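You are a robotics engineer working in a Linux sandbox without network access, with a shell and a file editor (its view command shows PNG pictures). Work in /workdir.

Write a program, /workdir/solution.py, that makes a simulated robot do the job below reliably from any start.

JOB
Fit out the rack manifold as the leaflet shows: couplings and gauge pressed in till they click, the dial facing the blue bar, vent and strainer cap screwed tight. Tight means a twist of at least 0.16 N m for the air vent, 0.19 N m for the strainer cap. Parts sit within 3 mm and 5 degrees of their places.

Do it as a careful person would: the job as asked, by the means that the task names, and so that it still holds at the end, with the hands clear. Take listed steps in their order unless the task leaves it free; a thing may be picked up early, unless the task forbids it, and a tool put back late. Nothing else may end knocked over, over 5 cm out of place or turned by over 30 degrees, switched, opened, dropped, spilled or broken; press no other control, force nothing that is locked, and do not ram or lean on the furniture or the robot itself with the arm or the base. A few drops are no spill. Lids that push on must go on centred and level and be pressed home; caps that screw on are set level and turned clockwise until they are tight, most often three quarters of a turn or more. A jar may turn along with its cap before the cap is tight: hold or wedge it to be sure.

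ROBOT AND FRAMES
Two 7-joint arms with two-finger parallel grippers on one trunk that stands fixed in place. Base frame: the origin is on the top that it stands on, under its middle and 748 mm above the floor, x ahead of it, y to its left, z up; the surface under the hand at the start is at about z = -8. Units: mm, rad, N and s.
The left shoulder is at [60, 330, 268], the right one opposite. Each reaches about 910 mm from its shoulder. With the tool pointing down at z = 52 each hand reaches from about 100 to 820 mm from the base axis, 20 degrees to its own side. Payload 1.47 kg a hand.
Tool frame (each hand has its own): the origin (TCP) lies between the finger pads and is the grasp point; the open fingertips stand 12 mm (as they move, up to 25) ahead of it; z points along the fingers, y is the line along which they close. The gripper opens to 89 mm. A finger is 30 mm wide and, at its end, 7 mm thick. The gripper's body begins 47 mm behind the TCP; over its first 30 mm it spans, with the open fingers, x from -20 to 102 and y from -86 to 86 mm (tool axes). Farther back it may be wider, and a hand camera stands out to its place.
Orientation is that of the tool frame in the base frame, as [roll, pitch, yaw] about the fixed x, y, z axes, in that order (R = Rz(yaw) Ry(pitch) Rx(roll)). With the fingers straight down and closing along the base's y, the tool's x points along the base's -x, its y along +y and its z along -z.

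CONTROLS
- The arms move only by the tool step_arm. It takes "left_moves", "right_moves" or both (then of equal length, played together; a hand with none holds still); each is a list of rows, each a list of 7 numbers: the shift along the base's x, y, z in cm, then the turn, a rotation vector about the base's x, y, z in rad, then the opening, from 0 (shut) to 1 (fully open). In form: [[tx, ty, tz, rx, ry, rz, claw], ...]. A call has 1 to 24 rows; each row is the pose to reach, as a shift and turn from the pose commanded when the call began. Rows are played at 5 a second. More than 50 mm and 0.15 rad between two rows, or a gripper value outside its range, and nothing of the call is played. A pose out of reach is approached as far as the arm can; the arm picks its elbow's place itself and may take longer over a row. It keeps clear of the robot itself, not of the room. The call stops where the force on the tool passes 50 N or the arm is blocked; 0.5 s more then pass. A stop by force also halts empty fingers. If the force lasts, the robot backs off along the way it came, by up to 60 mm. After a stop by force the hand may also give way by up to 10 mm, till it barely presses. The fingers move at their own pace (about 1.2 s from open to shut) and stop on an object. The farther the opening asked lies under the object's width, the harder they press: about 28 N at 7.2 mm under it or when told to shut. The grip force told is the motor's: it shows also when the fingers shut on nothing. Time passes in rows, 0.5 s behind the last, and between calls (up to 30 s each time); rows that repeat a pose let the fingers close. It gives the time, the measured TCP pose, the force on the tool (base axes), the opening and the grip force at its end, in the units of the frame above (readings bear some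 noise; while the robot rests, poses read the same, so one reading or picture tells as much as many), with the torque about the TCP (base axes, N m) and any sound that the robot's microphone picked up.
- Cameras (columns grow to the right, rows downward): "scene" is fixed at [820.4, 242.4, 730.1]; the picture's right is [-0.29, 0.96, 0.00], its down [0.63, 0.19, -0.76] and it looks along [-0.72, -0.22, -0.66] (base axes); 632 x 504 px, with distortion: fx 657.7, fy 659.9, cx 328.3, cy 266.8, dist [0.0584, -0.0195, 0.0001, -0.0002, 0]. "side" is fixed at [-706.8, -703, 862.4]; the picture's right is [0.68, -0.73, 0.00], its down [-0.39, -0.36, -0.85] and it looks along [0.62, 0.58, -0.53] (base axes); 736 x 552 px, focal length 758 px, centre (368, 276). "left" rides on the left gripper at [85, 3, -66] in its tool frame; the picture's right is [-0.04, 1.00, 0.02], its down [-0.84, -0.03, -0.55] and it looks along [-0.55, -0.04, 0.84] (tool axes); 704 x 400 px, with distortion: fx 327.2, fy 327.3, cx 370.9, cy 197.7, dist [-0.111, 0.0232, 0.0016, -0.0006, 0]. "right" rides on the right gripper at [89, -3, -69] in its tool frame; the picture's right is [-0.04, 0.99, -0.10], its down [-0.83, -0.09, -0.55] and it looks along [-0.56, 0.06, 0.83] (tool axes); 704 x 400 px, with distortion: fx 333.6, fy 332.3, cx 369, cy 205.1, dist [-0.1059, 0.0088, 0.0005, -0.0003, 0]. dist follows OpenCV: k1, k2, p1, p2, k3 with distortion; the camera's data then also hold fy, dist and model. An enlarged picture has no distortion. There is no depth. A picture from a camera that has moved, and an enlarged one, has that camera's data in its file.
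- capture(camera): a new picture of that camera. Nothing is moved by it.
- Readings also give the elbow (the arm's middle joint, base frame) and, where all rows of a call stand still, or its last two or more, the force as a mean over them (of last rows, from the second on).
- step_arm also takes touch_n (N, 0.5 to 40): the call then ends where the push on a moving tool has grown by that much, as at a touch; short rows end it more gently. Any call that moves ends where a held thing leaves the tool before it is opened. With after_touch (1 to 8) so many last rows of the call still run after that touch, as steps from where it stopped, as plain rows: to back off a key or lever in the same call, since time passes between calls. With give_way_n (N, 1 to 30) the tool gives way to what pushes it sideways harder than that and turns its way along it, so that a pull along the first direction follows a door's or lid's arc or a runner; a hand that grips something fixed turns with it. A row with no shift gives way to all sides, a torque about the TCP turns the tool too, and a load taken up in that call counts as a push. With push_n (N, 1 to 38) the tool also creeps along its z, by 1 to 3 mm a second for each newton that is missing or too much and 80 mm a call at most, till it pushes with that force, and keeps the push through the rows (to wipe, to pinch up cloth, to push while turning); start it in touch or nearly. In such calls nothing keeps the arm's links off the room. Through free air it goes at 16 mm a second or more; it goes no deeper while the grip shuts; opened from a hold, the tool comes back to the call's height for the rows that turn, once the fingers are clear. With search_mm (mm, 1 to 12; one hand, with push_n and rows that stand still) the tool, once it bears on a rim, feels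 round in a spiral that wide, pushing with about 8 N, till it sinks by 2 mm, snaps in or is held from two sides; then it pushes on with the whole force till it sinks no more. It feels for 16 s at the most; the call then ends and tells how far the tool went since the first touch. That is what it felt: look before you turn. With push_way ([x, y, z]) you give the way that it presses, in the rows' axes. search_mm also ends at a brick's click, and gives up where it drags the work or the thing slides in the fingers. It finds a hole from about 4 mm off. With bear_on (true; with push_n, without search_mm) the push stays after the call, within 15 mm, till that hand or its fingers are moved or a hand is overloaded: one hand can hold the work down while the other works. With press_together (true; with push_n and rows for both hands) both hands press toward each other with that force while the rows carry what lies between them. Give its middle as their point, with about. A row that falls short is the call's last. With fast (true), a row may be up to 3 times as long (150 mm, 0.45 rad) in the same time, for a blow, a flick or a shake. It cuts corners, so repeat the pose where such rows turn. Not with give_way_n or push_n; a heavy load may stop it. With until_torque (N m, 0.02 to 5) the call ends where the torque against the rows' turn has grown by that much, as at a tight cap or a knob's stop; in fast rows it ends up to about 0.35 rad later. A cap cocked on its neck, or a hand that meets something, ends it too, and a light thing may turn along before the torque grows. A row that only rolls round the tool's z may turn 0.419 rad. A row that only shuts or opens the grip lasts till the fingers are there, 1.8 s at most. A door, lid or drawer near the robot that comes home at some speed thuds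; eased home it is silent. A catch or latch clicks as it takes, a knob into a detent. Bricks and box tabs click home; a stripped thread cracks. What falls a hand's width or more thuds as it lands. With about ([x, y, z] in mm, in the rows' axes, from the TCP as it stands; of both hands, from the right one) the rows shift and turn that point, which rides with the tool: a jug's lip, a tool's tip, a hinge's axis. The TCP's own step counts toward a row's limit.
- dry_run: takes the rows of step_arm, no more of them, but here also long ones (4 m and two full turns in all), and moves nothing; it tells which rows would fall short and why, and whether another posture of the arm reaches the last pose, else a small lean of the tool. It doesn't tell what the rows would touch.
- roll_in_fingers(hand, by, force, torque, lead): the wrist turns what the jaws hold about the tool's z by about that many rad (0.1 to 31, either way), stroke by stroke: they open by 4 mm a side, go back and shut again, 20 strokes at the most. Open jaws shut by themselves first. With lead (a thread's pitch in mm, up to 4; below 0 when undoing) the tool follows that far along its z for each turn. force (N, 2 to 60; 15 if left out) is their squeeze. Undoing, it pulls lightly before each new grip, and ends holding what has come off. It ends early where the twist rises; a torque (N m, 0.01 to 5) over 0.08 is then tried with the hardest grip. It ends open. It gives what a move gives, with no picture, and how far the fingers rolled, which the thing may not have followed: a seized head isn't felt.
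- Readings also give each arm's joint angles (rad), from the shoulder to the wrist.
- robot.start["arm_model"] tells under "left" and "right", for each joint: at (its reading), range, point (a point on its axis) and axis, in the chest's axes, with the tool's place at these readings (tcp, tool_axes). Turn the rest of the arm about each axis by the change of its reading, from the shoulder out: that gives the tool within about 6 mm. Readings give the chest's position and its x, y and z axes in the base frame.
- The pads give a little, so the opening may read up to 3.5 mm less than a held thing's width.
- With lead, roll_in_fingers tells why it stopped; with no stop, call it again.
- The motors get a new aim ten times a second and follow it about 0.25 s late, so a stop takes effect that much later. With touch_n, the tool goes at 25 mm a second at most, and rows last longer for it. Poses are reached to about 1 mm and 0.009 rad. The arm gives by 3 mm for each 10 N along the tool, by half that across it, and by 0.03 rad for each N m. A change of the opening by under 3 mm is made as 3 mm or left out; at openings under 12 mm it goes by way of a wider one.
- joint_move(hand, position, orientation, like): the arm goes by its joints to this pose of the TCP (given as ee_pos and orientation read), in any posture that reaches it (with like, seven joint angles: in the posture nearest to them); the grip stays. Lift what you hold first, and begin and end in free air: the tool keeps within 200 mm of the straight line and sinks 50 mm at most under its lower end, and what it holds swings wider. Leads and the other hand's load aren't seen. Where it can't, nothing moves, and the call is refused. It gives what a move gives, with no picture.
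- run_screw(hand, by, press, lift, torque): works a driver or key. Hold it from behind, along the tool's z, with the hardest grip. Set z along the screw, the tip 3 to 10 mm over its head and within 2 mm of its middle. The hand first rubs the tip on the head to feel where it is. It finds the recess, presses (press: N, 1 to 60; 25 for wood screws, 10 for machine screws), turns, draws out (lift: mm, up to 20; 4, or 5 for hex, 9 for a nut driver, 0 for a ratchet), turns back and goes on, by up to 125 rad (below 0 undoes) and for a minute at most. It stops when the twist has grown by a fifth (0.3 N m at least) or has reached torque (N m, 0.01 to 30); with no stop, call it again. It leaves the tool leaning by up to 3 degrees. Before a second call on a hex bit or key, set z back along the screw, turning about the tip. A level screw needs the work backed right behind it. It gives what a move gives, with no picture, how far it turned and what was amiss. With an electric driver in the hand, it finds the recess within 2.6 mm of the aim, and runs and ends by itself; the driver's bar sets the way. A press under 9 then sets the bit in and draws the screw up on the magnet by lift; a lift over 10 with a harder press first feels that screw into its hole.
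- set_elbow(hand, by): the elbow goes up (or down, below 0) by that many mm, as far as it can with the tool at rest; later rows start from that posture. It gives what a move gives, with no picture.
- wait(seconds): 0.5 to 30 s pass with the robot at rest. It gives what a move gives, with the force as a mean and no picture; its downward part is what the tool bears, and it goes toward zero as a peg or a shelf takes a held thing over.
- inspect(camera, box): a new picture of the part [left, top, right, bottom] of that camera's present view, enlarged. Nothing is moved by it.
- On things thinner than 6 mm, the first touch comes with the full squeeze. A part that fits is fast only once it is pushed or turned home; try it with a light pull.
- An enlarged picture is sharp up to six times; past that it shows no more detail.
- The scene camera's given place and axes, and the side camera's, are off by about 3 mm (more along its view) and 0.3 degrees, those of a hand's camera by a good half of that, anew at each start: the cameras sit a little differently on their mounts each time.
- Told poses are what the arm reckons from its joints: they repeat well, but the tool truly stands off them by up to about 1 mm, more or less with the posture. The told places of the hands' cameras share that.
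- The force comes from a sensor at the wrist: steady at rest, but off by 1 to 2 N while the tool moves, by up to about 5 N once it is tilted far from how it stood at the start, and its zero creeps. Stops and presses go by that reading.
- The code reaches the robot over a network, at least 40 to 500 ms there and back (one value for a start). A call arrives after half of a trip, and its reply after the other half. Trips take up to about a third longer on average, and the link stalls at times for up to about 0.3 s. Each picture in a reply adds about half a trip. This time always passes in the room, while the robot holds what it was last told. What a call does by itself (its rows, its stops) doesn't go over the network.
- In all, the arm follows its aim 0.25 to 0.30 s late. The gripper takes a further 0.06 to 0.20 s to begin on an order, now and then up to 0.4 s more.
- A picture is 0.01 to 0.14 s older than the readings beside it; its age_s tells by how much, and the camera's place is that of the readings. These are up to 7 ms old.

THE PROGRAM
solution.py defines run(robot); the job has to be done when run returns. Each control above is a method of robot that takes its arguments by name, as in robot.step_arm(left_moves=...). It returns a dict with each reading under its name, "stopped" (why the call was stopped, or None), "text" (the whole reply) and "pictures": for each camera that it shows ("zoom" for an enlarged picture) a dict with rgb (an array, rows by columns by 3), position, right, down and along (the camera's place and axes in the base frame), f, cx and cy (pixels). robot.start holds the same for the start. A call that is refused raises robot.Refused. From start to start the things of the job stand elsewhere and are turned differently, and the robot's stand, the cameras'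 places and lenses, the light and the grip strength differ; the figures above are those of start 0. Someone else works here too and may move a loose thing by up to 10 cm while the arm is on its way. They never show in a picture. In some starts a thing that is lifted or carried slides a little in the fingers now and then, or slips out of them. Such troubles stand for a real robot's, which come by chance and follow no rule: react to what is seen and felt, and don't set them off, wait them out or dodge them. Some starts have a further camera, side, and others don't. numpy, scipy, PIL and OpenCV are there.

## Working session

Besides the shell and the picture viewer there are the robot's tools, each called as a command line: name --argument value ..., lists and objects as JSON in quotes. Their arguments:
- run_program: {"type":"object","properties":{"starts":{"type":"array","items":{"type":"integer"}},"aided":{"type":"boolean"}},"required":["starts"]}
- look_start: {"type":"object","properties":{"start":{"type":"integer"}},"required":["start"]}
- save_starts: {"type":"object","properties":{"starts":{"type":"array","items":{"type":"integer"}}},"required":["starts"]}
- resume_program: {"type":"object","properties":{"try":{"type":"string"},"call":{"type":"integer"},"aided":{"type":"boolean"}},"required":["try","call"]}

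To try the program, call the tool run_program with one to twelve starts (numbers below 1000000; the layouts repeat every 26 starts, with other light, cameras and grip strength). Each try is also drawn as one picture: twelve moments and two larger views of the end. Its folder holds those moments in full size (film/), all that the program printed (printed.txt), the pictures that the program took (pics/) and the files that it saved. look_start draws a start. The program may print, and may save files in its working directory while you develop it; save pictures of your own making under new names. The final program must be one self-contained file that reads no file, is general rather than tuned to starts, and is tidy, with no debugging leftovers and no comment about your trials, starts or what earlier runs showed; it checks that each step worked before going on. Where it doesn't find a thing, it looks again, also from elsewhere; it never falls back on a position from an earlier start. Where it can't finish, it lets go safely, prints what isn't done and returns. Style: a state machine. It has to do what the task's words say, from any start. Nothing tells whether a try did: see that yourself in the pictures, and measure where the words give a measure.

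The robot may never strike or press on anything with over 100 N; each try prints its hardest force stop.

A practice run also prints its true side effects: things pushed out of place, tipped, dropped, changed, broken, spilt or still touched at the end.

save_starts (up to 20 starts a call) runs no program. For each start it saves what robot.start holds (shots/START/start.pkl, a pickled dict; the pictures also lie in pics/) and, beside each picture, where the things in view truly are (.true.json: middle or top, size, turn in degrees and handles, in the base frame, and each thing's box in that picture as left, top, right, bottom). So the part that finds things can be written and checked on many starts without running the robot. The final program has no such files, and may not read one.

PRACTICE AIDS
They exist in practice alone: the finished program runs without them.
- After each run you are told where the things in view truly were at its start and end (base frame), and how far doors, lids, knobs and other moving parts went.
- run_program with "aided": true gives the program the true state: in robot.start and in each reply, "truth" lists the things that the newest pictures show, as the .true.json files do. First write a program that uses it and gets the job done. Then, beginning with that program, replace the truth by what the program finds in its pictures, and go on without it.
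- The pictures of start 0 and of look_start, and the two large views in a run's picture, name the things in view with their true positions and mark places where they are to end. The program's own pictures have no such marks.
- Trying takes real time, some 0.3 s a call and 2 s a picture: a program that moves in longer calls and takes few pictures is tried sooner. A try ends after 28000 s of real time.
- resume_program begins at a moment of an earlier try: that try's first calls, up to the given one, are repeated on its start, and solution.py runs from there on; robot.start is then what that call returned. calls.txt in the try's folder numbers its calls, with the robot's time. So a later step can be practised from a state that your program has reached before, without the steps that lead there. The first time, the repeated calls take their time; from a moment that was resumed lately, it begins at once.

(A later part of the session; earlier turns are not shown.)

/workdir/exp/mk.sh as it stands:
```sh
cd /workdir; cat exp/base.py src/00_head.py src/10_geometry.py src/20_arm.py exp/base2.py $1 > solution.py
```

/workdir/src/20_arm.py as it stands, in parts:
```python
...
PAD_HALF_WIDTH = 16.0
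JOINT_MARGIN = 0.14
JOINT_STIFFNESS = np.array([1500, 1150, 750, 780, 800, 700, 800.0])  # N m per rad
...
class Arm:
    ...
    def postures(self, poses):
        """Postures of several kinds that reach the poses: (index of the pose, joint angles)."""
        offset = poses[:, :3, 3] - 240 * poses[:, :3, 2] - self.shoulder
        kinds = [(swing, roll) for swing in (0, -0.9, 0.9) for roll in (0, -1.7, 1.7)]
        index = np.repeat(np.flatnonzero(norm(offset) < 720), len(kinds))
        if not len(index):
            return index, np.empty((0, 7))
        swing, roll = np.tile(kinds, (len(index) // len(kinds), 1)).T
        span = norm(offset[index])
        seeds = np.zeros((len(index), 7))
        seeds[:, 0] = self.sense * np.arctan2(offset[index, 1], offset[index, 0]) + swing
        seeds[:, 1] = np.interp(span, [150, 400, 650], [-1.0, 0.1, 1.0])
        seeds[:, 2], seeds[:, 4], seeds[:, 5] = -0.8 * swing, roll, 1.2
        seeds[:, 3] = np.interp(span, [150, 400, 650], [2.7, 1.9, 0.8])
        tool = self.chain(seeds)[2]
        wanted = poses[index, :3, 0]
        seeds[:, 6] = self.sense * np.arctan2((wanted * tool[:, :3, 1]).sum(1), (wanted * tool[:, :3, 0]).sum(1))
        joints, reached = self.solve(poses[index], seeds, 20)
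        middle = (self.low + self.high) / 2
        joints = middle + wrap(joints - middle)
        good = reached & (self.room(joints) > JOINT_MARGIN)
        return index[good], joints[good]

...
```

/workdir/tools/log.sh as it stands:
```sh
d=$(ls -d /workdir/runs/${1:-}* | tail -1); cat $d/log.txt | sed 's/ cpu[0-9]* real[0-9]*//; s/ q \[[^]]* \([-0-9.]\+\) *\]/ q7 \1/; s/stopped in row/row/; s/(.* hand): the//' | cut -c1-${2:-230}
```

```bash
cd /workdir && cat exp/b3.py exp/e9.py exp/e10.py; ls runs | head -24 | tr '\n' ' '; for r in 018 019; do echo == $r; bash tools/log.sh $r 200 | head -50; done
```

```text
Z0=-8.
M=pose_of(axes_from(UP,level(np.radians(-84.5))),[224,-85.3,Z0])
def port(u,v,h=62.5): return carry(M,np.array([u,v,h])*1.007)
def world(rig,extra=()):
    L=pose_of(axes_from(UP,level(np.radians(-95))),[481,-8,Z0])
    s=stand_solids(rig.arms.values())+[Box(np.eye(4),[-2000,-2000,-500],[2000,2000,Z0]),Box(M,[-140,-51,0],[177,51,48]),Box(M,[-358,-75,0],[-212,35,17]),Box(M,[240,6,0],[365,54,17])]
    s+=[Box(L,[-220,-102+k*20,0],[220,102,(k+1)*35]) for k in range(8)]
    s+=[Drum(port(u,v,40),port(u,v),13.5) for u,v in [(u,v) for u in (0,-50,-100) for v in (30,-30)]+[(137,-30),(105,30)]]+[Drum(port(69.5,-30,40),port(69.5,-30,86),18)]
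    return s+list(extra)
def down(p,az): return pose_of(axes_from(-UP,level(az)),p)
def goto(rig,h,poses,w,lift=70,extra=(),load=None,key=None):
    P=Planner(rig,h,world(rig,extra),w,load); i,q,c=P.reach(poses,lift)
    c=c+P.effort(q)+(key(i,q) if key else 0); k=np.argmin(c); DBG.log('goto',len(i),i[k],q[k],c[k])
    Planner(rig,h,world(rig,extra),None,load).travel(q[k],shifted(poses[i[k]],lift*UP)); return poses[i[k]]
def tr(rig,name,P=None):
    r=rig.call('capture',camera='side') if P is None else rig.zoom('scene',P,60)
    for t in DBG.truth:
        if name in t['name']: DBG.log('TRUTH',{k:v for k,v in t.items() if k not in('box','size')})
def lying_grasp(c,yaw,L,s_grip,th,w,clear=1.5):
    a=level(np.radians(yaw)); tip=np.array(c,float)+a*L/2; th=np.radians(th)
    R=axes_from(a*np.sin(th)-UP*np.cos(th),a*np.cos(th)+UP*np.sin(th))
    corner=tip-a*s_grip; corner[2]=Z0+clear
    T=pose_of(R,corner-R@[-16,0,tip_reach(w)])
    return T,inverse(T)@pose_of(axes_from(-a,-UP),tip)
def press(rig,h,fs,zero,at):
    for f in fs: rig.bear(h,f,zero,at)
def lean(p,az,t,w):
    """lowest pad edge level at p; pad centre over p"""
    R=turn(np.cross(level(az),UP)*t)@axes_from(-UP,level(az))
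    return pose_of(R,np.array(p,float)+UP*(16*abs(np.sin(t))+5*np.cos(t))-R[:,2]*(tip_reach(w)-5))
def park(rig,h,extra=()): Planner(rig,h,world(rig,extra)).travel(park_posture(rig.arms[h]))
def relay(rig,h,c,yaw,w,to,toyaw,extra=(),wo=16):
    rig.set_jaws(h,w+wo)
    G=goto(rig,h,[lean([c[0],c[1],Z0+2],np.radians(yaw)+a,t,w) for a in around(2) for t in(-.8,-.6,-.4,0,.4,.6,.8)],w+wo,120,extra)
    rig.move(h,G,10); rig.set_jaws(h,w-12); rig.rise(h,150)
    D=turned(shifted(G,[to[0]-c[0],to[1]-c[1],0]),UP*np.radians(toyaw-yaw),np.array([*to,0.]))
    goto(rig,h,[D],w,120,extra); rig.move(h,D,10); rig.set_jaws(h,w+wo); rig.rise(h,100)
def relay(rig,h,c,yaw,w,tos,extra=(),wo=16):
    rig.set_jaws(h,w+wo)
    G=goto(rig,h,[lean([c[0],c[1],Z0+2],np.radians(yaw)+a,t,w) for a in around(2) for t in(-.8,-.6,-.4,0,.4,.6,.8)],w+wo,120,extra)
    rig.move(h,G,10); rig.set_jaws(h,w-12); rig.rise(h,150)
    Ds=[turned(shifted(G,[x-c[0],y-c[1],0]),UP*np.radians(a-yaw),np.array([x,y,0.])) for x,y,a in tos]
    D=goto(rig,h,Ds,w+wo,120,extra); rig.move(h,D,10); rig.set_jaws(h,w+wo); rig.rise(h,100)
    return [t for t,E in zip(tos,Ds) if E is D][0]
def spots(rig,h,xy,L,s,w,X):
    T=[(x,y,a) for x,y in xy for a in range(0,360,20)]
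    i,q,c=Planner(rig,h,world(rig,X),w+20,other_parked=True).reach([lying_grasp([x,y,5],a,L,s,55,w)[0] for x,y,a in T],70)
    return [T[k] for k in set(i[c<1.9])]
def run(robot):
    rig=Rig(robot); h='left'; X=[Drum([200,-157,60],[200,-157,95],22)]
    if rig.joints('right')[0]>0: park(rig,'right')
    a=level(np.radians(83)); hd=np.array([62,-134,2])-a*(55.5-39)
    x,y,a=relay(rig,h,hd,83,45,spots(rig,h,[(420,330),(400,450),(330,0),(330,-100)],111,55.5,45,X),X,14); tr(rig,'gauge')
    P=np.array([263.5,-187.2,54.8])
    G,hold=lying_grasp([x,y,2.5],a,111,60,55,45)
    rig.set_jaws(h,62); goto(rig,h,[G],62,70,X); rig.move(h,G,10); rig.set_jaws(h,30); rig.look(h); rig.rise(h,150); tr(rig,'gauge')
    Ds=[pose_of(turn(UP*a),P+UP*3)@inverse(hold) for a in around(24)]
    D=goto(rig,h,Ds,45,50,X,key=lambda i,q:np.abs(wrap(around(24)[i]-np.radians(185))))
    rig.move(h,D,10,rest=2); rig.look(h); tr(rig,'gauge',P); zero=rig.force(h)
    rig.glide(h,shifted(D,[0,0,-14]),step=1,touch_n=3); press(rig,h,(4,4,4),zero,P); rig.look(h); tr(rig,'gauge',P)
    rig.set_jaws(h,56); tr(rig,'gauge',P); rig.rise(h,70); tr(rig,'gauge',P); X.append(Drum(P,P+UP*75,24))
    park(rig,h,X); h='right'
    x,y,a=relay(rig,h,[200,-343],-55,27,spots(rig,h,[(330,-560),(450,-450),(500,-400),(300,-650)],51,33,27,X),X); tr(rig,'vent')
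    P=np.array([206.4,-224.8,54.8])
    G,hold=lying_grasp([x,y,5.3],a,51,33,55,27)
    rig.set_jaws(h,45); goto(rig,h,[G],45,70,X); rig.move(h,G,10); rig.set_jaws(h,12); rig.look(h); rig.rise(h,150); tr(rig,'vent')
    D=goto(rig,h,[pose_of(turn(UP*a),P+UP*3)@inverse(hold) for a in around(24)],27,50,X)
    rig.move(h,D,10,rest=2); rig.look(h); tr(rig,'vent',P); zero=rig.force(h)
    rig.glide(h,shifted(D,[0,0,-14]),step=1,touch_n=3); press(rig,h,(4,4,4),zero,P); rig.look(h); tr(rig,'vent',P)
    rig.set_jaws(h,36); tr(rig,'vent',P); rig.rise(h,60); tr(rig,'vent',P)
def run(robot):
    rig=Rig(robot); X=[Drum([200,-157,60],[200,-157,95],22)]; h='right'
    if abs(rig.joints('left')[0]+1.45)>.3: park(rig,'left')
    Pg=np.array([264.7,-187.7,54.8]); X2=X+[Drum(Pg,Pg+UP*68,24)]
    P=np.array([206.7,-224.8,54.8])
    G,hold=lying_grasp([291.5,-626.5,5.3],20,51,33,55,27)
    rig.set_jaws(h,45); goto(rig,h,[G],45,70,X2); rig.look(h); rig.glide(h,G,5,touch_n=4); rig.set_jaws(h,12); rig.look(h); rig.rise(h,150); tr(rig,'vent')
    D=goto(rig,h,[pose_of(turn(UP*a),P+UP*3)@inverse(hold) for a in around(24)],27,50,X2)
    rig.move(h,D,10,rest=2); rig.look(h); tr(rig,'vent',P); zero=rig.force(h)
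    rig.glide(h,shifted(D,[0,0,-14]),step=1,touch_n=3); press(rig,h,(4,4,4,4),zero,P); rig.look(h); tr(rig,'vent',P)
    rig.set_jaws(h,36); tr(rig,'vent',P); rig.rise(h,60); tr(rig,'vent',P)
    park(rig,h,X2); h='left'; rig.set_jaws(h,40)
    G=goto(rig,h,[down([*P[:2],54.8+20+24],a) for a in around(24)],40,50,X2,key=lambda i,q:np.abs(q[:,6]-1))
    rig.glide(h,G,5,touch_n=4); rig.set_jaws(h,12); tr(rig,'vent',P)
    r=rig.call('roll_in_fingers',hand=h,by=25,force=20,torque=.25,lead=1); rig.aim[h]=rig.pose(h); rig.jaws[h]=rig.opening(h); tr(rig,'vent',P)
    rig.rise(h,80); rig.set_jaws(h,40); X.append(Drum(P,P+UP*45,14))
    G=goto(rig,h,[down([*Pg[:2],43+45+24],np.radians(-58)+a) for a in around(2)],40,50,X)
    rig.glide(h,G,5,touch_n=4); zero=rig.force(h); rig.set_jaws(h,8); tr(rig,'gauge',Pg)
    press(rig,h,(0,5,10,0,-4,-4,-4),zero,Pg); tr(rig,'gauge',Pg)
003_start0 005_start0 006_start0 007_start0 008_start0 009_start0 010_start0 011_start0 012_start0 013_start0 014_start0 015_start0 016_start0 017_start0 018_start0 019_start0 020_start0 021_start0 022_start0 023_start0 024_start0 025_start105 025_start107 025_start108 == 018
[1 55s]   . step_ l  [205.5, -162.5, 154.3] F [0.6, 0.3, 1.0] T [-0.09, 0.05, 0.04] w 58.9 0.0 q7 0.28  
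[1 55s] goto 2 11 [ 0.49 -0.1   1.1   2.52  0.44  0.3  -0.47] 1.9
[2 58s]   . joint l  [107.0, -85.2, 438.4] F [-0.2, 0.0, -0.1] T [0.0, -0.02, 0.01] w 58.9 0.1 q7 0.28  
[3 60s]   . joint l  [61.6, -143.4, 261.2] F [-0.6, -0.5, -0.7] T [0.02, -0.07, 0.03] w 58.9 0.1 q7 -0.58  
[4 61s]   . joint l  [61.8, -143.6, 141.7] F [-0.6, -0.5, -0.8] T [0.01, -0.07, 0.04] w 58.9 0.0 q7 -0.48  
[5 65s]   . step_ l  [60.7, -142.8, 21.6] F [-0.4, -0.8, -0.7] T [0.07, -0.04, 0.03] w 58.9 0.0 q7 0.46  
[6 67s]   . step_ l  [60.4, -143.0, 21.8] F [-0.6, -0.9, -1.0] T [0.07, -0.02, 0.02] w 45.0 27.5 q7 0.46  
[7 69s]   . step_ l  [60.8, -143.1, 171.5] F [-0.4, -0.9, -1.9] T [0.07, -0.03, 0.02] w 45.0 28.7 q7 -0.61  
[7 69s] goto 115 1 [-0.05 -0.12 -0.07  2.44 -0.44  1.03  2.25] 0.68
[8 72s]   . joint l  [366.8, 50.7, 183.0] F [-0.6, -0.4, -0.6] T [0.06, -0.09, 0.02] w 45.0 28.1 q7 0.79  
[9 75s]   . joint l  [404.2, 442.6, 191.7] F [0.6, 0.1, 0.3] T [-0.08, 0.05, 0.05] w 45.0 27.8 q7 2.19  
[10 77s]   . joint l  [403.7, 444.1, 142.5] F [0.6, 0.1, 0.1] T [-0.06, 0.07, 0.05] w 45.0 28.2 q7 2.24  
[11 80s]   . step_ l  [403.9, 443.5, 22.6] F [0.5, 0.3, 0.6] T [-0.12, 0.04, 0.05] w 45.0 27.7 q7 2.43  
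[12 82s]   . step_ l  [403.7, 443.5, 22.5] F [0.4, 0.1, 1.4] T [-0.1, 0.03, 0.03] w 58.9 0.0 q7 2.43  
[13 84s]   . step_ l  [403.2, 443.9, 122.7] F [0.2, 0.3, 1.1] T [-0.1, 0.0, 0.02] w 58.9 0.1 q7 2.26  
[14 84s] TRUTH {'name': 'push-in gauge', 'centre': [408.0, 435.0, 2.0], 'yaw': -151.0, 'tilt': 90, 'foot_top_z': [-8.0, 13.0]}
[15 85s]   . step_ l  [403.4, 444.0, 122.5] F [0.3, 0.3, 1.2] T [-0.1, 0.02, 0.02] w 62.0 0.1 q7 2.26  
[15 85s] goto 9 0 [-1.8   0.28  0.95  2.49  0.81  1.03 -2.5 ] 1.37
[16 89s]   . joint l  [343.9, 438.1, 57.6] F [-1.5, -0.8, 2.0] T [0.23, -0.3, 0.09] w 62.0 0.0 q7 -0.12  
[17 92s]   . joint l  [393.0, 462.6, 90.7] F [-1.6, -2.0, -2.6] T [-0.12, -0.28, 0.31] w 62.0 0.1 q7 -2.52  
[18 94s]   . step_ l  [392.8, 462.4, 20.0] F [-2.0, -2.5, -2.8] T [-0.09, -0.32, 0.38] w 62.0 0.1 q7 -2.57  
[19 96s]   . step_ l  [392.7, 462.4, 20.2] F [-2.1, -2.3, -2.8] T [-0.07, -0.3, 0.37] w 45.0 27.9 q7 -2.57  
[21 99s]   . step_ l  [392.8, 463.2, 170.3] F [-1.7, -2.4, -3.7] T [-0.08, -0.3, 0.34] w 45.0 28.0 q7 -2.47  
[22 99s] TRUTH {'name': 'push-in gauge', 'centre': [408.0, 436.0, 152.0], 'yaw': -151.0, 'tilt': 90, 'foot_top_z': [142.0, 163.0]}
[22 99s] goto 104 14 [0.7  0.38 0.28 1.79 0.57 1.11 1.19] 0.87
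[23 101s]   . joint l  [393.0, 465.0, 221.1] F [-1.8, -2.2, -3.9] T [-0.12, -0.3, 0.34] w 45.0 28.3 q7 -2.41  
[24 104s]   . joint l  [478.2, 166.0, 283.1] F [-0.7, -1.2, -3.2] T [-0.1, 0.03, 0.05] w 45.0 27.8 q7 -0.54  
[25 107s]   . joint l  [277.8, -178.1, 297.4] F [0.3, -0.4, -1.6] T [0.03, 0.09, -0.04] w 45.0 28.2 q7 1.35  
[26 108s]   . joint l  [278.7, -178.2, 177.2] F [0.2, -0.3, -1.6] T [0.03, 0.09, -0.02] w 45.0 28.3 q7 1.2  
[27 111s]   . step_ l  [278.8, -178.5, 128.2] F [0.2, -0.3, -1.6] T [0.01, 0.09, -0.01] w 45.0 27.8 q7 1.14  
[29 111s] TRUTH {'name': 'push-in gauge', 'centre': [263.0, -188.0, 97.0], 'yaw': -60.0, 'tilt': 1, 'foot_top_z': [58.0, 136.0]}
[30 113s]   . step_ l {'touch_n': 3} [279.9, -178.2, 123.0] F [0.8, -0.4, -0.1] T [0.08, 0.06, -0.04] w 45.0 27.8 q7 1.13 row 8  force on the tool changed by as much as was asked; the commanded pose n
[31 115s]   . step_ l  [279.6, -178.5, 123.0] F [2.0, 0.6, 2.1] T [0.09, 0.03, -0.03] w 45.0 27.5 q7 1.14  
[32 116s]   . step_ l  [280.2, -177.7, 121.1] F [0.1, -1.6, -2.3] T [-0.11, 0.09, 0.02] w 45.0 28.1 q7 1.13  
[33 118s]   . step_ l  [280.0, -178.0, 119.5] F [0.0, -1.9, -0.8] T [-0.07, 0.07, 0.01] w 45.0 27.8 q7 1.14  
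[35 118s] TRUTH {'name': 'push-in gauge', 'centre': [264.0, -187.0, 88.0], 'yaw': -60.0, 'tilt': 1, 'foot_top_z': [49.0, 127.0]}
[36 120s]   . step_ l  [279.7, -177.6, 118.9] F [0.2, -0.3, -0.4] T [0.01, 0.07, -0.01] w 56.1 0.0 q7 1.15  
[37 120s] TRUTH {'name': 'push-in gauge', 'centre': [265.0, -188.0, 82.0], 'yaw': -58.0, 'tilt': 0, 'foot_top_z': [43.0, 121.0]}
[38 121s]   . step_ l  [279.4, -176.7, 189.0] F [0.0, -0.4, -1.1] T [0.01, 0.1, -0.03] w 56.1 0.1 q7 1.22  
[39 121s] TRUTH {'name': 'push-in gauge', 'centre': [265.0, -188.0, 82.0], 'yaw': -58.0, 'tilt': 0, 'foot_top_z': [43.0, 121.0]}
[40 123s]   . joint l  [279.7, -177.0, 389.4] F [0.1, -0.3, -0.7] T [0.0, 0.07, -0.02] w 56.1 0.0 q7 1.48  
[41 125s]   . joint l  [549.9, 387.9, 358.0] F [-0.7, -0.6, -0.3] T [0.06, -0.09, 0.04] w 56.1 0.1 q7 0.24  
[42 128s]   . joint l  [114.2, 761.0, 346.9] F [-0.4, -0.3, 0.2] T [0.04, -0.05, 0.02] w 56.1 0.0 q7 -1.  
[43 131s]   . step_ r  [112.0, -760.3, 346.4] F [0.4, -0.1, -0.2] T [0.02, 0.06, 0.0] w 43.1 0.1 q7 -1.  
[43 131s] goto 12 1 [-0.63 -0.58  0.09  2.82  0.27  1.46  0.29] 2.23
[44 134s]   . joint r  [206.1, -351.9, 143.7] F [0.0, 1.0, -1.3] T [-0.01, 0.09, 0.03] w 43.1 0.0 q7 0.3  
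[45 137s]   . step_ r  [206.2, -352.0, 23.5] F [0.1, 0.8, -0.9] T [-0.01, 0.08, 0.03] w 43.1 0.1 q7 0.18  
[46 139s]   . step_ r  [206.2, -352.0, 23.5] F [-0.1, 0.7, -1.0] T [0.0, 0.07, 0.01] w 26.7 27.7 q7 0.18  
[47 141s]   . step_ r  [206.0, -352.3, 173.4] F [-0.2, 0.8, -2.0] T [0.0, 0.05, 0.01] w 26.7 27.4 q7 0.33  
[47 141s] goto 245 30 [-0.35  0.14 -0.3   2.17 -0.49  1.22 -0.75] 0.86
== 019
[1 152s]   . step_ r  [310.6, -645.8, 123.1] F [-1.1, 0.6, -0.6] T [-0.1, -0.06, 0.06] w 43.7 0.1 q7 -0.73  
[1 152s] goto 9 0 [-2.38  0.25  0.96  2.52  0.94  0.97 -2.51] 1.75
[2 154s]   . joint r  [269.7, -576.6, 54.4] F [0.5, 0.5, -1.1] T [0.05, 0.07, 0.02] w 43.7 0.1 q7 -1.63  
[3 156s]   . joint r  [274.1, -633.0, 91.0] F [1.1, -0.2, 0.5] T [0.02, 0.17, 0.07] w 43.7 0.1 q7 -2.52  
[5 160s]   . step_ r {'touch_n': 4} [274.3, -632.9, 20.3] F [1.2, -0.2, 0.4] T [0.02, 0.15, 0.08] w 43.7 0.0 q7 -2.61  
[6 162s]   . step_ r  [274.2, -632.8, 20.3] F [1.0, -0.3, 0.4] T [0.04, 0.15, 0.1] w 25.7 28.1 q7 -2.6  
[8 164s]   . step_ r  [274.2, -632.4, 170.7] F [1.2, -0.2, -0.4] T [0.0, 0.16, 0.07] w 25.7 27.3 q7 -2.43  
[9 164s] TRUTH {'name': 'air vent', 'centre': [292.0, -626.0, 155.0], 'yaw': 109.0, 'tilt': 90, 'foot_top_z': [139.0, 172.0]}
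[9 164s] goto 44 14 [ 0.55 -0.3   0.03  2.58  0.04  1.47  0.03] 0.95
[10 167s]   . joint r  [323.9, -338.7, 147.3] F [0.4, 1.3, -1.9] T [-0.03, 0.1, 0.06] w 25.7 27.8 q7 -1.19  
[11 169s]   . joint r  [219.9, -217.0, 151.9] F [-0.9, 0.0, -1.2] T [-0.02, -0.05, 0.01] w 25.7 27.7 q7 0.03  
[12 171s]   . step_ r  [219.8, -217.1, 101.7] F [-1.3, 0.2, -0.5] T [0.01, -0.17, 0.06] w 25.7 27.4 q7 0.03  
[15 174s]   . step_ r {'touch_n': 3} [220.0, -216.7, 99.1] F [-1.8, -0.1, 1.0] T [0.04, -0.24, 0.05] w 25.7 28.6 q7 0.03 row 5  force on the tool changed by as much as was asked; the commanded pose no
[16 175s]   . step_ r  [219.6, -216.7, 98.9] F [-0.9, 0.1, 3.0] T [0.08, -0.32, 0.04] w 25.7 27.3 q7 0.03  
[17 176s]   . step_ r  [219.6, -216.7, 98.9] F [-0.9, 0.0, 2.8] T [0.09, -0.3, 0.03] w 25.7 28.0 q7 0.03  
[18 178s]   . step_ r  [219.6, -216.7, 98.9] F [-0.8, 0.0, 3.0] T [0.1, -0.29, 0.03] w 25.7 27.7 q7 0.03  
[19 179s]   . step_ r  [220.2, -217.2, 98.8] F [-1.5, 0.9, 3.4] T [0.06, -0.29, 0.08] w 25.7 27.7 q7 0.02  
[22 182s]   . step_ r  [220.4, -217.4, 98.6] F [-1.2, 0.1, 0.4] T [-0.01, -0.13, 0.05] w 36.0 0.0 q7 0.02  
[24 183s]   . step_ r  [219.5, -217.9, 158.3] F [-1.2, 0.3, -0.3] T [-0.05, -0.1, 0.06] w 36.0 0.1 q7 0.03  
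[25 183s] TRUTH {'name': 'air vent', 'centre': [206.0, -226.0, 76.0], 'yaw': 136.0, 'tilt': 0, 'foot_top_z': [50.0, 101.0]}
[26 186s]   . joint r  [359.4, -463.2, 242.5] F [-0.4, 0.1, -0.3] T [0.01, -0.04, -0.02] w 36.0 0.1 q7 -0.47  
[27 188s]   . joint r  [111.3, -760.3, 347.0] F [0.0, 0.1, -0.3] T [-0.01, 0.0, -0.01] w 36.0 0.1 q7 -1.  
[28 190s]   . step_ l  [112.6, 760.9, 346.8] F [-0.5, -0.3, 0.3] T [0.06, -0.07, 0.01] w 40.0 0.1 q7 -1.  
```

```bash
cd /workdir && grep -h -E "roll_|search_mm|heard" runs/0[012]*_start0/log.txt | sed 's/ cpu[0-9]* real[0-9]*//' | cut -c1-520; cat exp/e12.py exp/e11.py; grep -h -i "search\|spiral" runs/0[01]*_start0/printed.txt | cut -c1-600 | head -8
```

```text
[5 133s]   . roll_ l {'by': 20, 'force': 20, 'torque': 0.3, 'lead': 2} [200.0, -156.7, 100.7] F [-0.4, -0.3, 0.4] T [0.03, -0.06, 0.01] w 62.0 0.1 q [ 0.97  0.3   0.33  2.06 -0.12  0.8   0.68] the twist at the wrist rose to the torque asked for {'fingers rolled': 16.877, 'strokes': 8}
[7 146s]   . roll_ l {'by': 20, 'force': 20, 'torque': 0.3, 'lead': 2} [200.3, -156.9, 100.7] F [-0.1, -0.4, 0.3] T [0.06, 0.0, 0.01] w 62.0 0.0 q [ 0.96  0.31  0.35  2.06 -0.13  0.8   0.61] the twist at the wrist rose to the torque asked for {'fingers rolled': 0.017, 'strokes': 2}
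[9 271s]   . roll_ l {'by': 25, 'force': 20, 'torque': 0.25, 'lead': 1} [206.4, -227.6, 94.9] F [-0.2, 0.0, 0.4] T [0.0, -0.01, 0.01] w 39.7 0.1 q [ 0.55  0.75  0.96  1.72 -0.71  1.05 -2.87]  {'fingers rolled': 20.071, 'strokes': 7}
[50 386s]   . roll_ l {'by': 25, 'force': 20, 'torque': 0.25, 'lead': 1} [207.4, -226.3, 96.8] F [-0.3, -0.2, 0.1] T [0.02, -0.04, 0.01] w 39.7 0.1 q [ 0.78  0.59  0.63  1.75 -0.42  0.94 -1.79] the twist at the wrist rose to the torque asked for {'fingers rolled': 3.56, 'strokes': 3}
[12 315s]   . step_ l  [264.8, -187.0, 108.2] F [1.7, -3.4, 29.2] T [-0.01, -0.01, 0.01] w 21.1 27.7 q [ 1.12  0.42  0.08  1.86 -0.05  0.86 -0.11]  {'heard': 'snap'}
def run(robot):
    import pickle
    rig=Rig(robot); rec=[]
    def rays(h,base,angs,sw):
        for a in angs:
          for z,t in ((100,0),(20,0),(20,.5)):
            A=rig.aim[h]; d=level(a); rows=[]
            for r in np.linspace(260,99,24):
                T=turned(pose_of(A[:3,:3],np.array([*base,z])+d*r),np.cross(UP,d)*t)
                rows.append([*((T-A)[:3,3]/10).tolist(),*turn_between(A,T).tolist(),.45])
            rec.append((h,base,a,z,t,sw,A,rig.joints(h),rig.joints(other(h)),robot.dry_run(**{h+'_moves':rows})['text'] if hasattr(robot,'dry_run') else ''))
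    park(rig,'right'); goto(rig,'left',[down([260,0,250],np.pi)],40,10)
    for sw in (-.7,-1.45,-2.3):
        q=park_posture(rig.arms['right']); q[0]=sw; Planner(rig,'right',world(rig)).travel(q)
        rays('left',(60,-330),(.2,.6,1.,1.5),sw)
    park(rig,'right'); rays('left',(60,330),(-.2,-1),0)
    park(rig,'left'); goto(rig,'right',[down([260,0,250],np.pi)],40,10)
    rays('right',(60,330),(-.2,-.6,-1.,-1.5),-1.45); rays('right',(60,-330),(.2,1),0)
    pickle.dump(rec,open('rec.pkl','wb'))
def run(robot):
    rig=Rig(robot); X=[Drum([200,-157,60],[200,-157,95],22)]
    park(rig,'right')
    Pg=np.array([264.7,-187.7,54.8]); X2=X+[Drum(Pg,Pg+UP*68,24)]
    P=np.array([206.2,-225.6,54.8])
    h='left'; rig.set_jaws(h,40)
    G=goto(rig,h,[down([*P[:2],54.8+20+24],a) for a in around(24)],40,50,X2,key=lambda i,q:np.abs(q[:,6]-1))
    rig.glide(h,G,5,touch_n=4); rig.set_jaws(h,12); tr(rig,'vent')
    r=rig.call('roll_in_fingers',hand=h,by=25,force=20,torque=.25,lead=1); rig.aim[h]=rig.pose(h); rig.jaws[h]=rig.opening(h); tr(rig,'vent')
    rig.rise(h,80); rig.set_jaws(h,40); X.append(Drum(P,P+UP*45,14))
    G=goto(rig,h,[down([*Pg[:2],43+45+24],np.radians(-58)+a) for a in around(2)],40,50,X)
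    rig.glide(h,G,5,touch_n=4); zero=rig.force(h); rig.set_jaws(h,8); tr(rig,'gauge',Pg)
    press(rig,h,(0,5,10,15,20,0,-4),zero,Pg); tr(rig,'gauge',Pg)
search left 37.2 [266.7, -67.4, 95.1] F [0.4, -0.5, -1.5] T [-0.04, 0.08, 0.0] w 22.0 27.6 stopped in row 4 (left hand): it sank and bears again, or is held from two sides; the commanded pose is now the measured one {'the left tool went since the first touch': [0.2, 1.4, -5.7]}
```

```bash
cd /workdir && python3 - <<'EOF'
p='src/20_arm.py'; s=open(p).read()
s=s.replace("JOINT_MARGIN = 0.14","JOINT_MARGIN = 0.09")
s=s.replace('''        kinds = [(swing, roll) for swing in (0, -0.9, 0.9) for roll in (0, -1.7, 1.7)]
''','''        kinds = [(swing, roll, 1.2) for swing in (0, -0.9, 0.9) for roll in (0, -1.7, 1.7)]
        kinds += [(side * swing, side * roll, bend) for side in (-1, 1)
                  for swing, roll, bend in ((1.7, -1.2, 1.2), (0.9, 2.6, -0.7), (1.5, 2.0, -0.9), (0.5, 0, -0.5))]
''')
s=s.replace("swing, roll = np.tile(kinds","swing, roll, bend = np.tile(kinds").replace("-0.8 * swing, roll, 1.2","-0.8 * swing, roll, bend")
open(p,'w').write(s)
EOF
export OMP_NUM_THREADS=1 OPENBLAS_NUM_THREADS=1; (python3 tools/plan1.py 0 1 3 4 8 9 > /tmp/a.txt 2>&1 & python3 tools/plan1.py 11 14 16 17 22 > /tmp/b.txt 2>&1; wait); cat /tmp/a.txt /tmp/b.txt
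```

```text
0 25s r2 r2 r2 r4 Rl7/22>l2 Rr2/22>l2 l2 l1 r5![11, 11] d179 Rl2/45>l2
1 25s l2 r2 r2 l2 Rr2/22>l3 NONE(blue 3 [(0, [147.0, -301.0, 2.0])]) r3 r3 r2 r4
3 20s l2 r2 l9 l2 r3 Rl2/22>r2 l3 r4![0, 11] d170 r2 r2
4 19s l2 r2 l6 r2 l2 l2 l2 r3 l3![0, 11] d170 r2
8 23s l2 Rr3/24>l2 Rr8/58>l2 l2 l4 Rr2/58>l2 l3 l1 r2 r1
9 18s l2 r2 r7 l2 l2 l4 l2 l1![10, 11] d185 r2 r1
11 15s l2 r2 l5 l2 l7 l7 l4 r3 r3 r2
14 21s l2 l3 l3 r2 l2 r2 r4 r2 r3 NONE(gauge [(0, [187.0, -259.0, 8.0])])
16 20s l2 l2 r3 l2 r5 r10 l2 r1 r2 r1
17 23s l2 l3 Rr3/24>r2 l2 l6 Rl3/24>r3 r4 NONE(cap [(0, [166.0, -354.0, 2.0])]) Rr2/28>r2 r8
22 17s l2 l2 r2 l2 l4 r4 r4 r4 r2![0, 11] d186 r2
```

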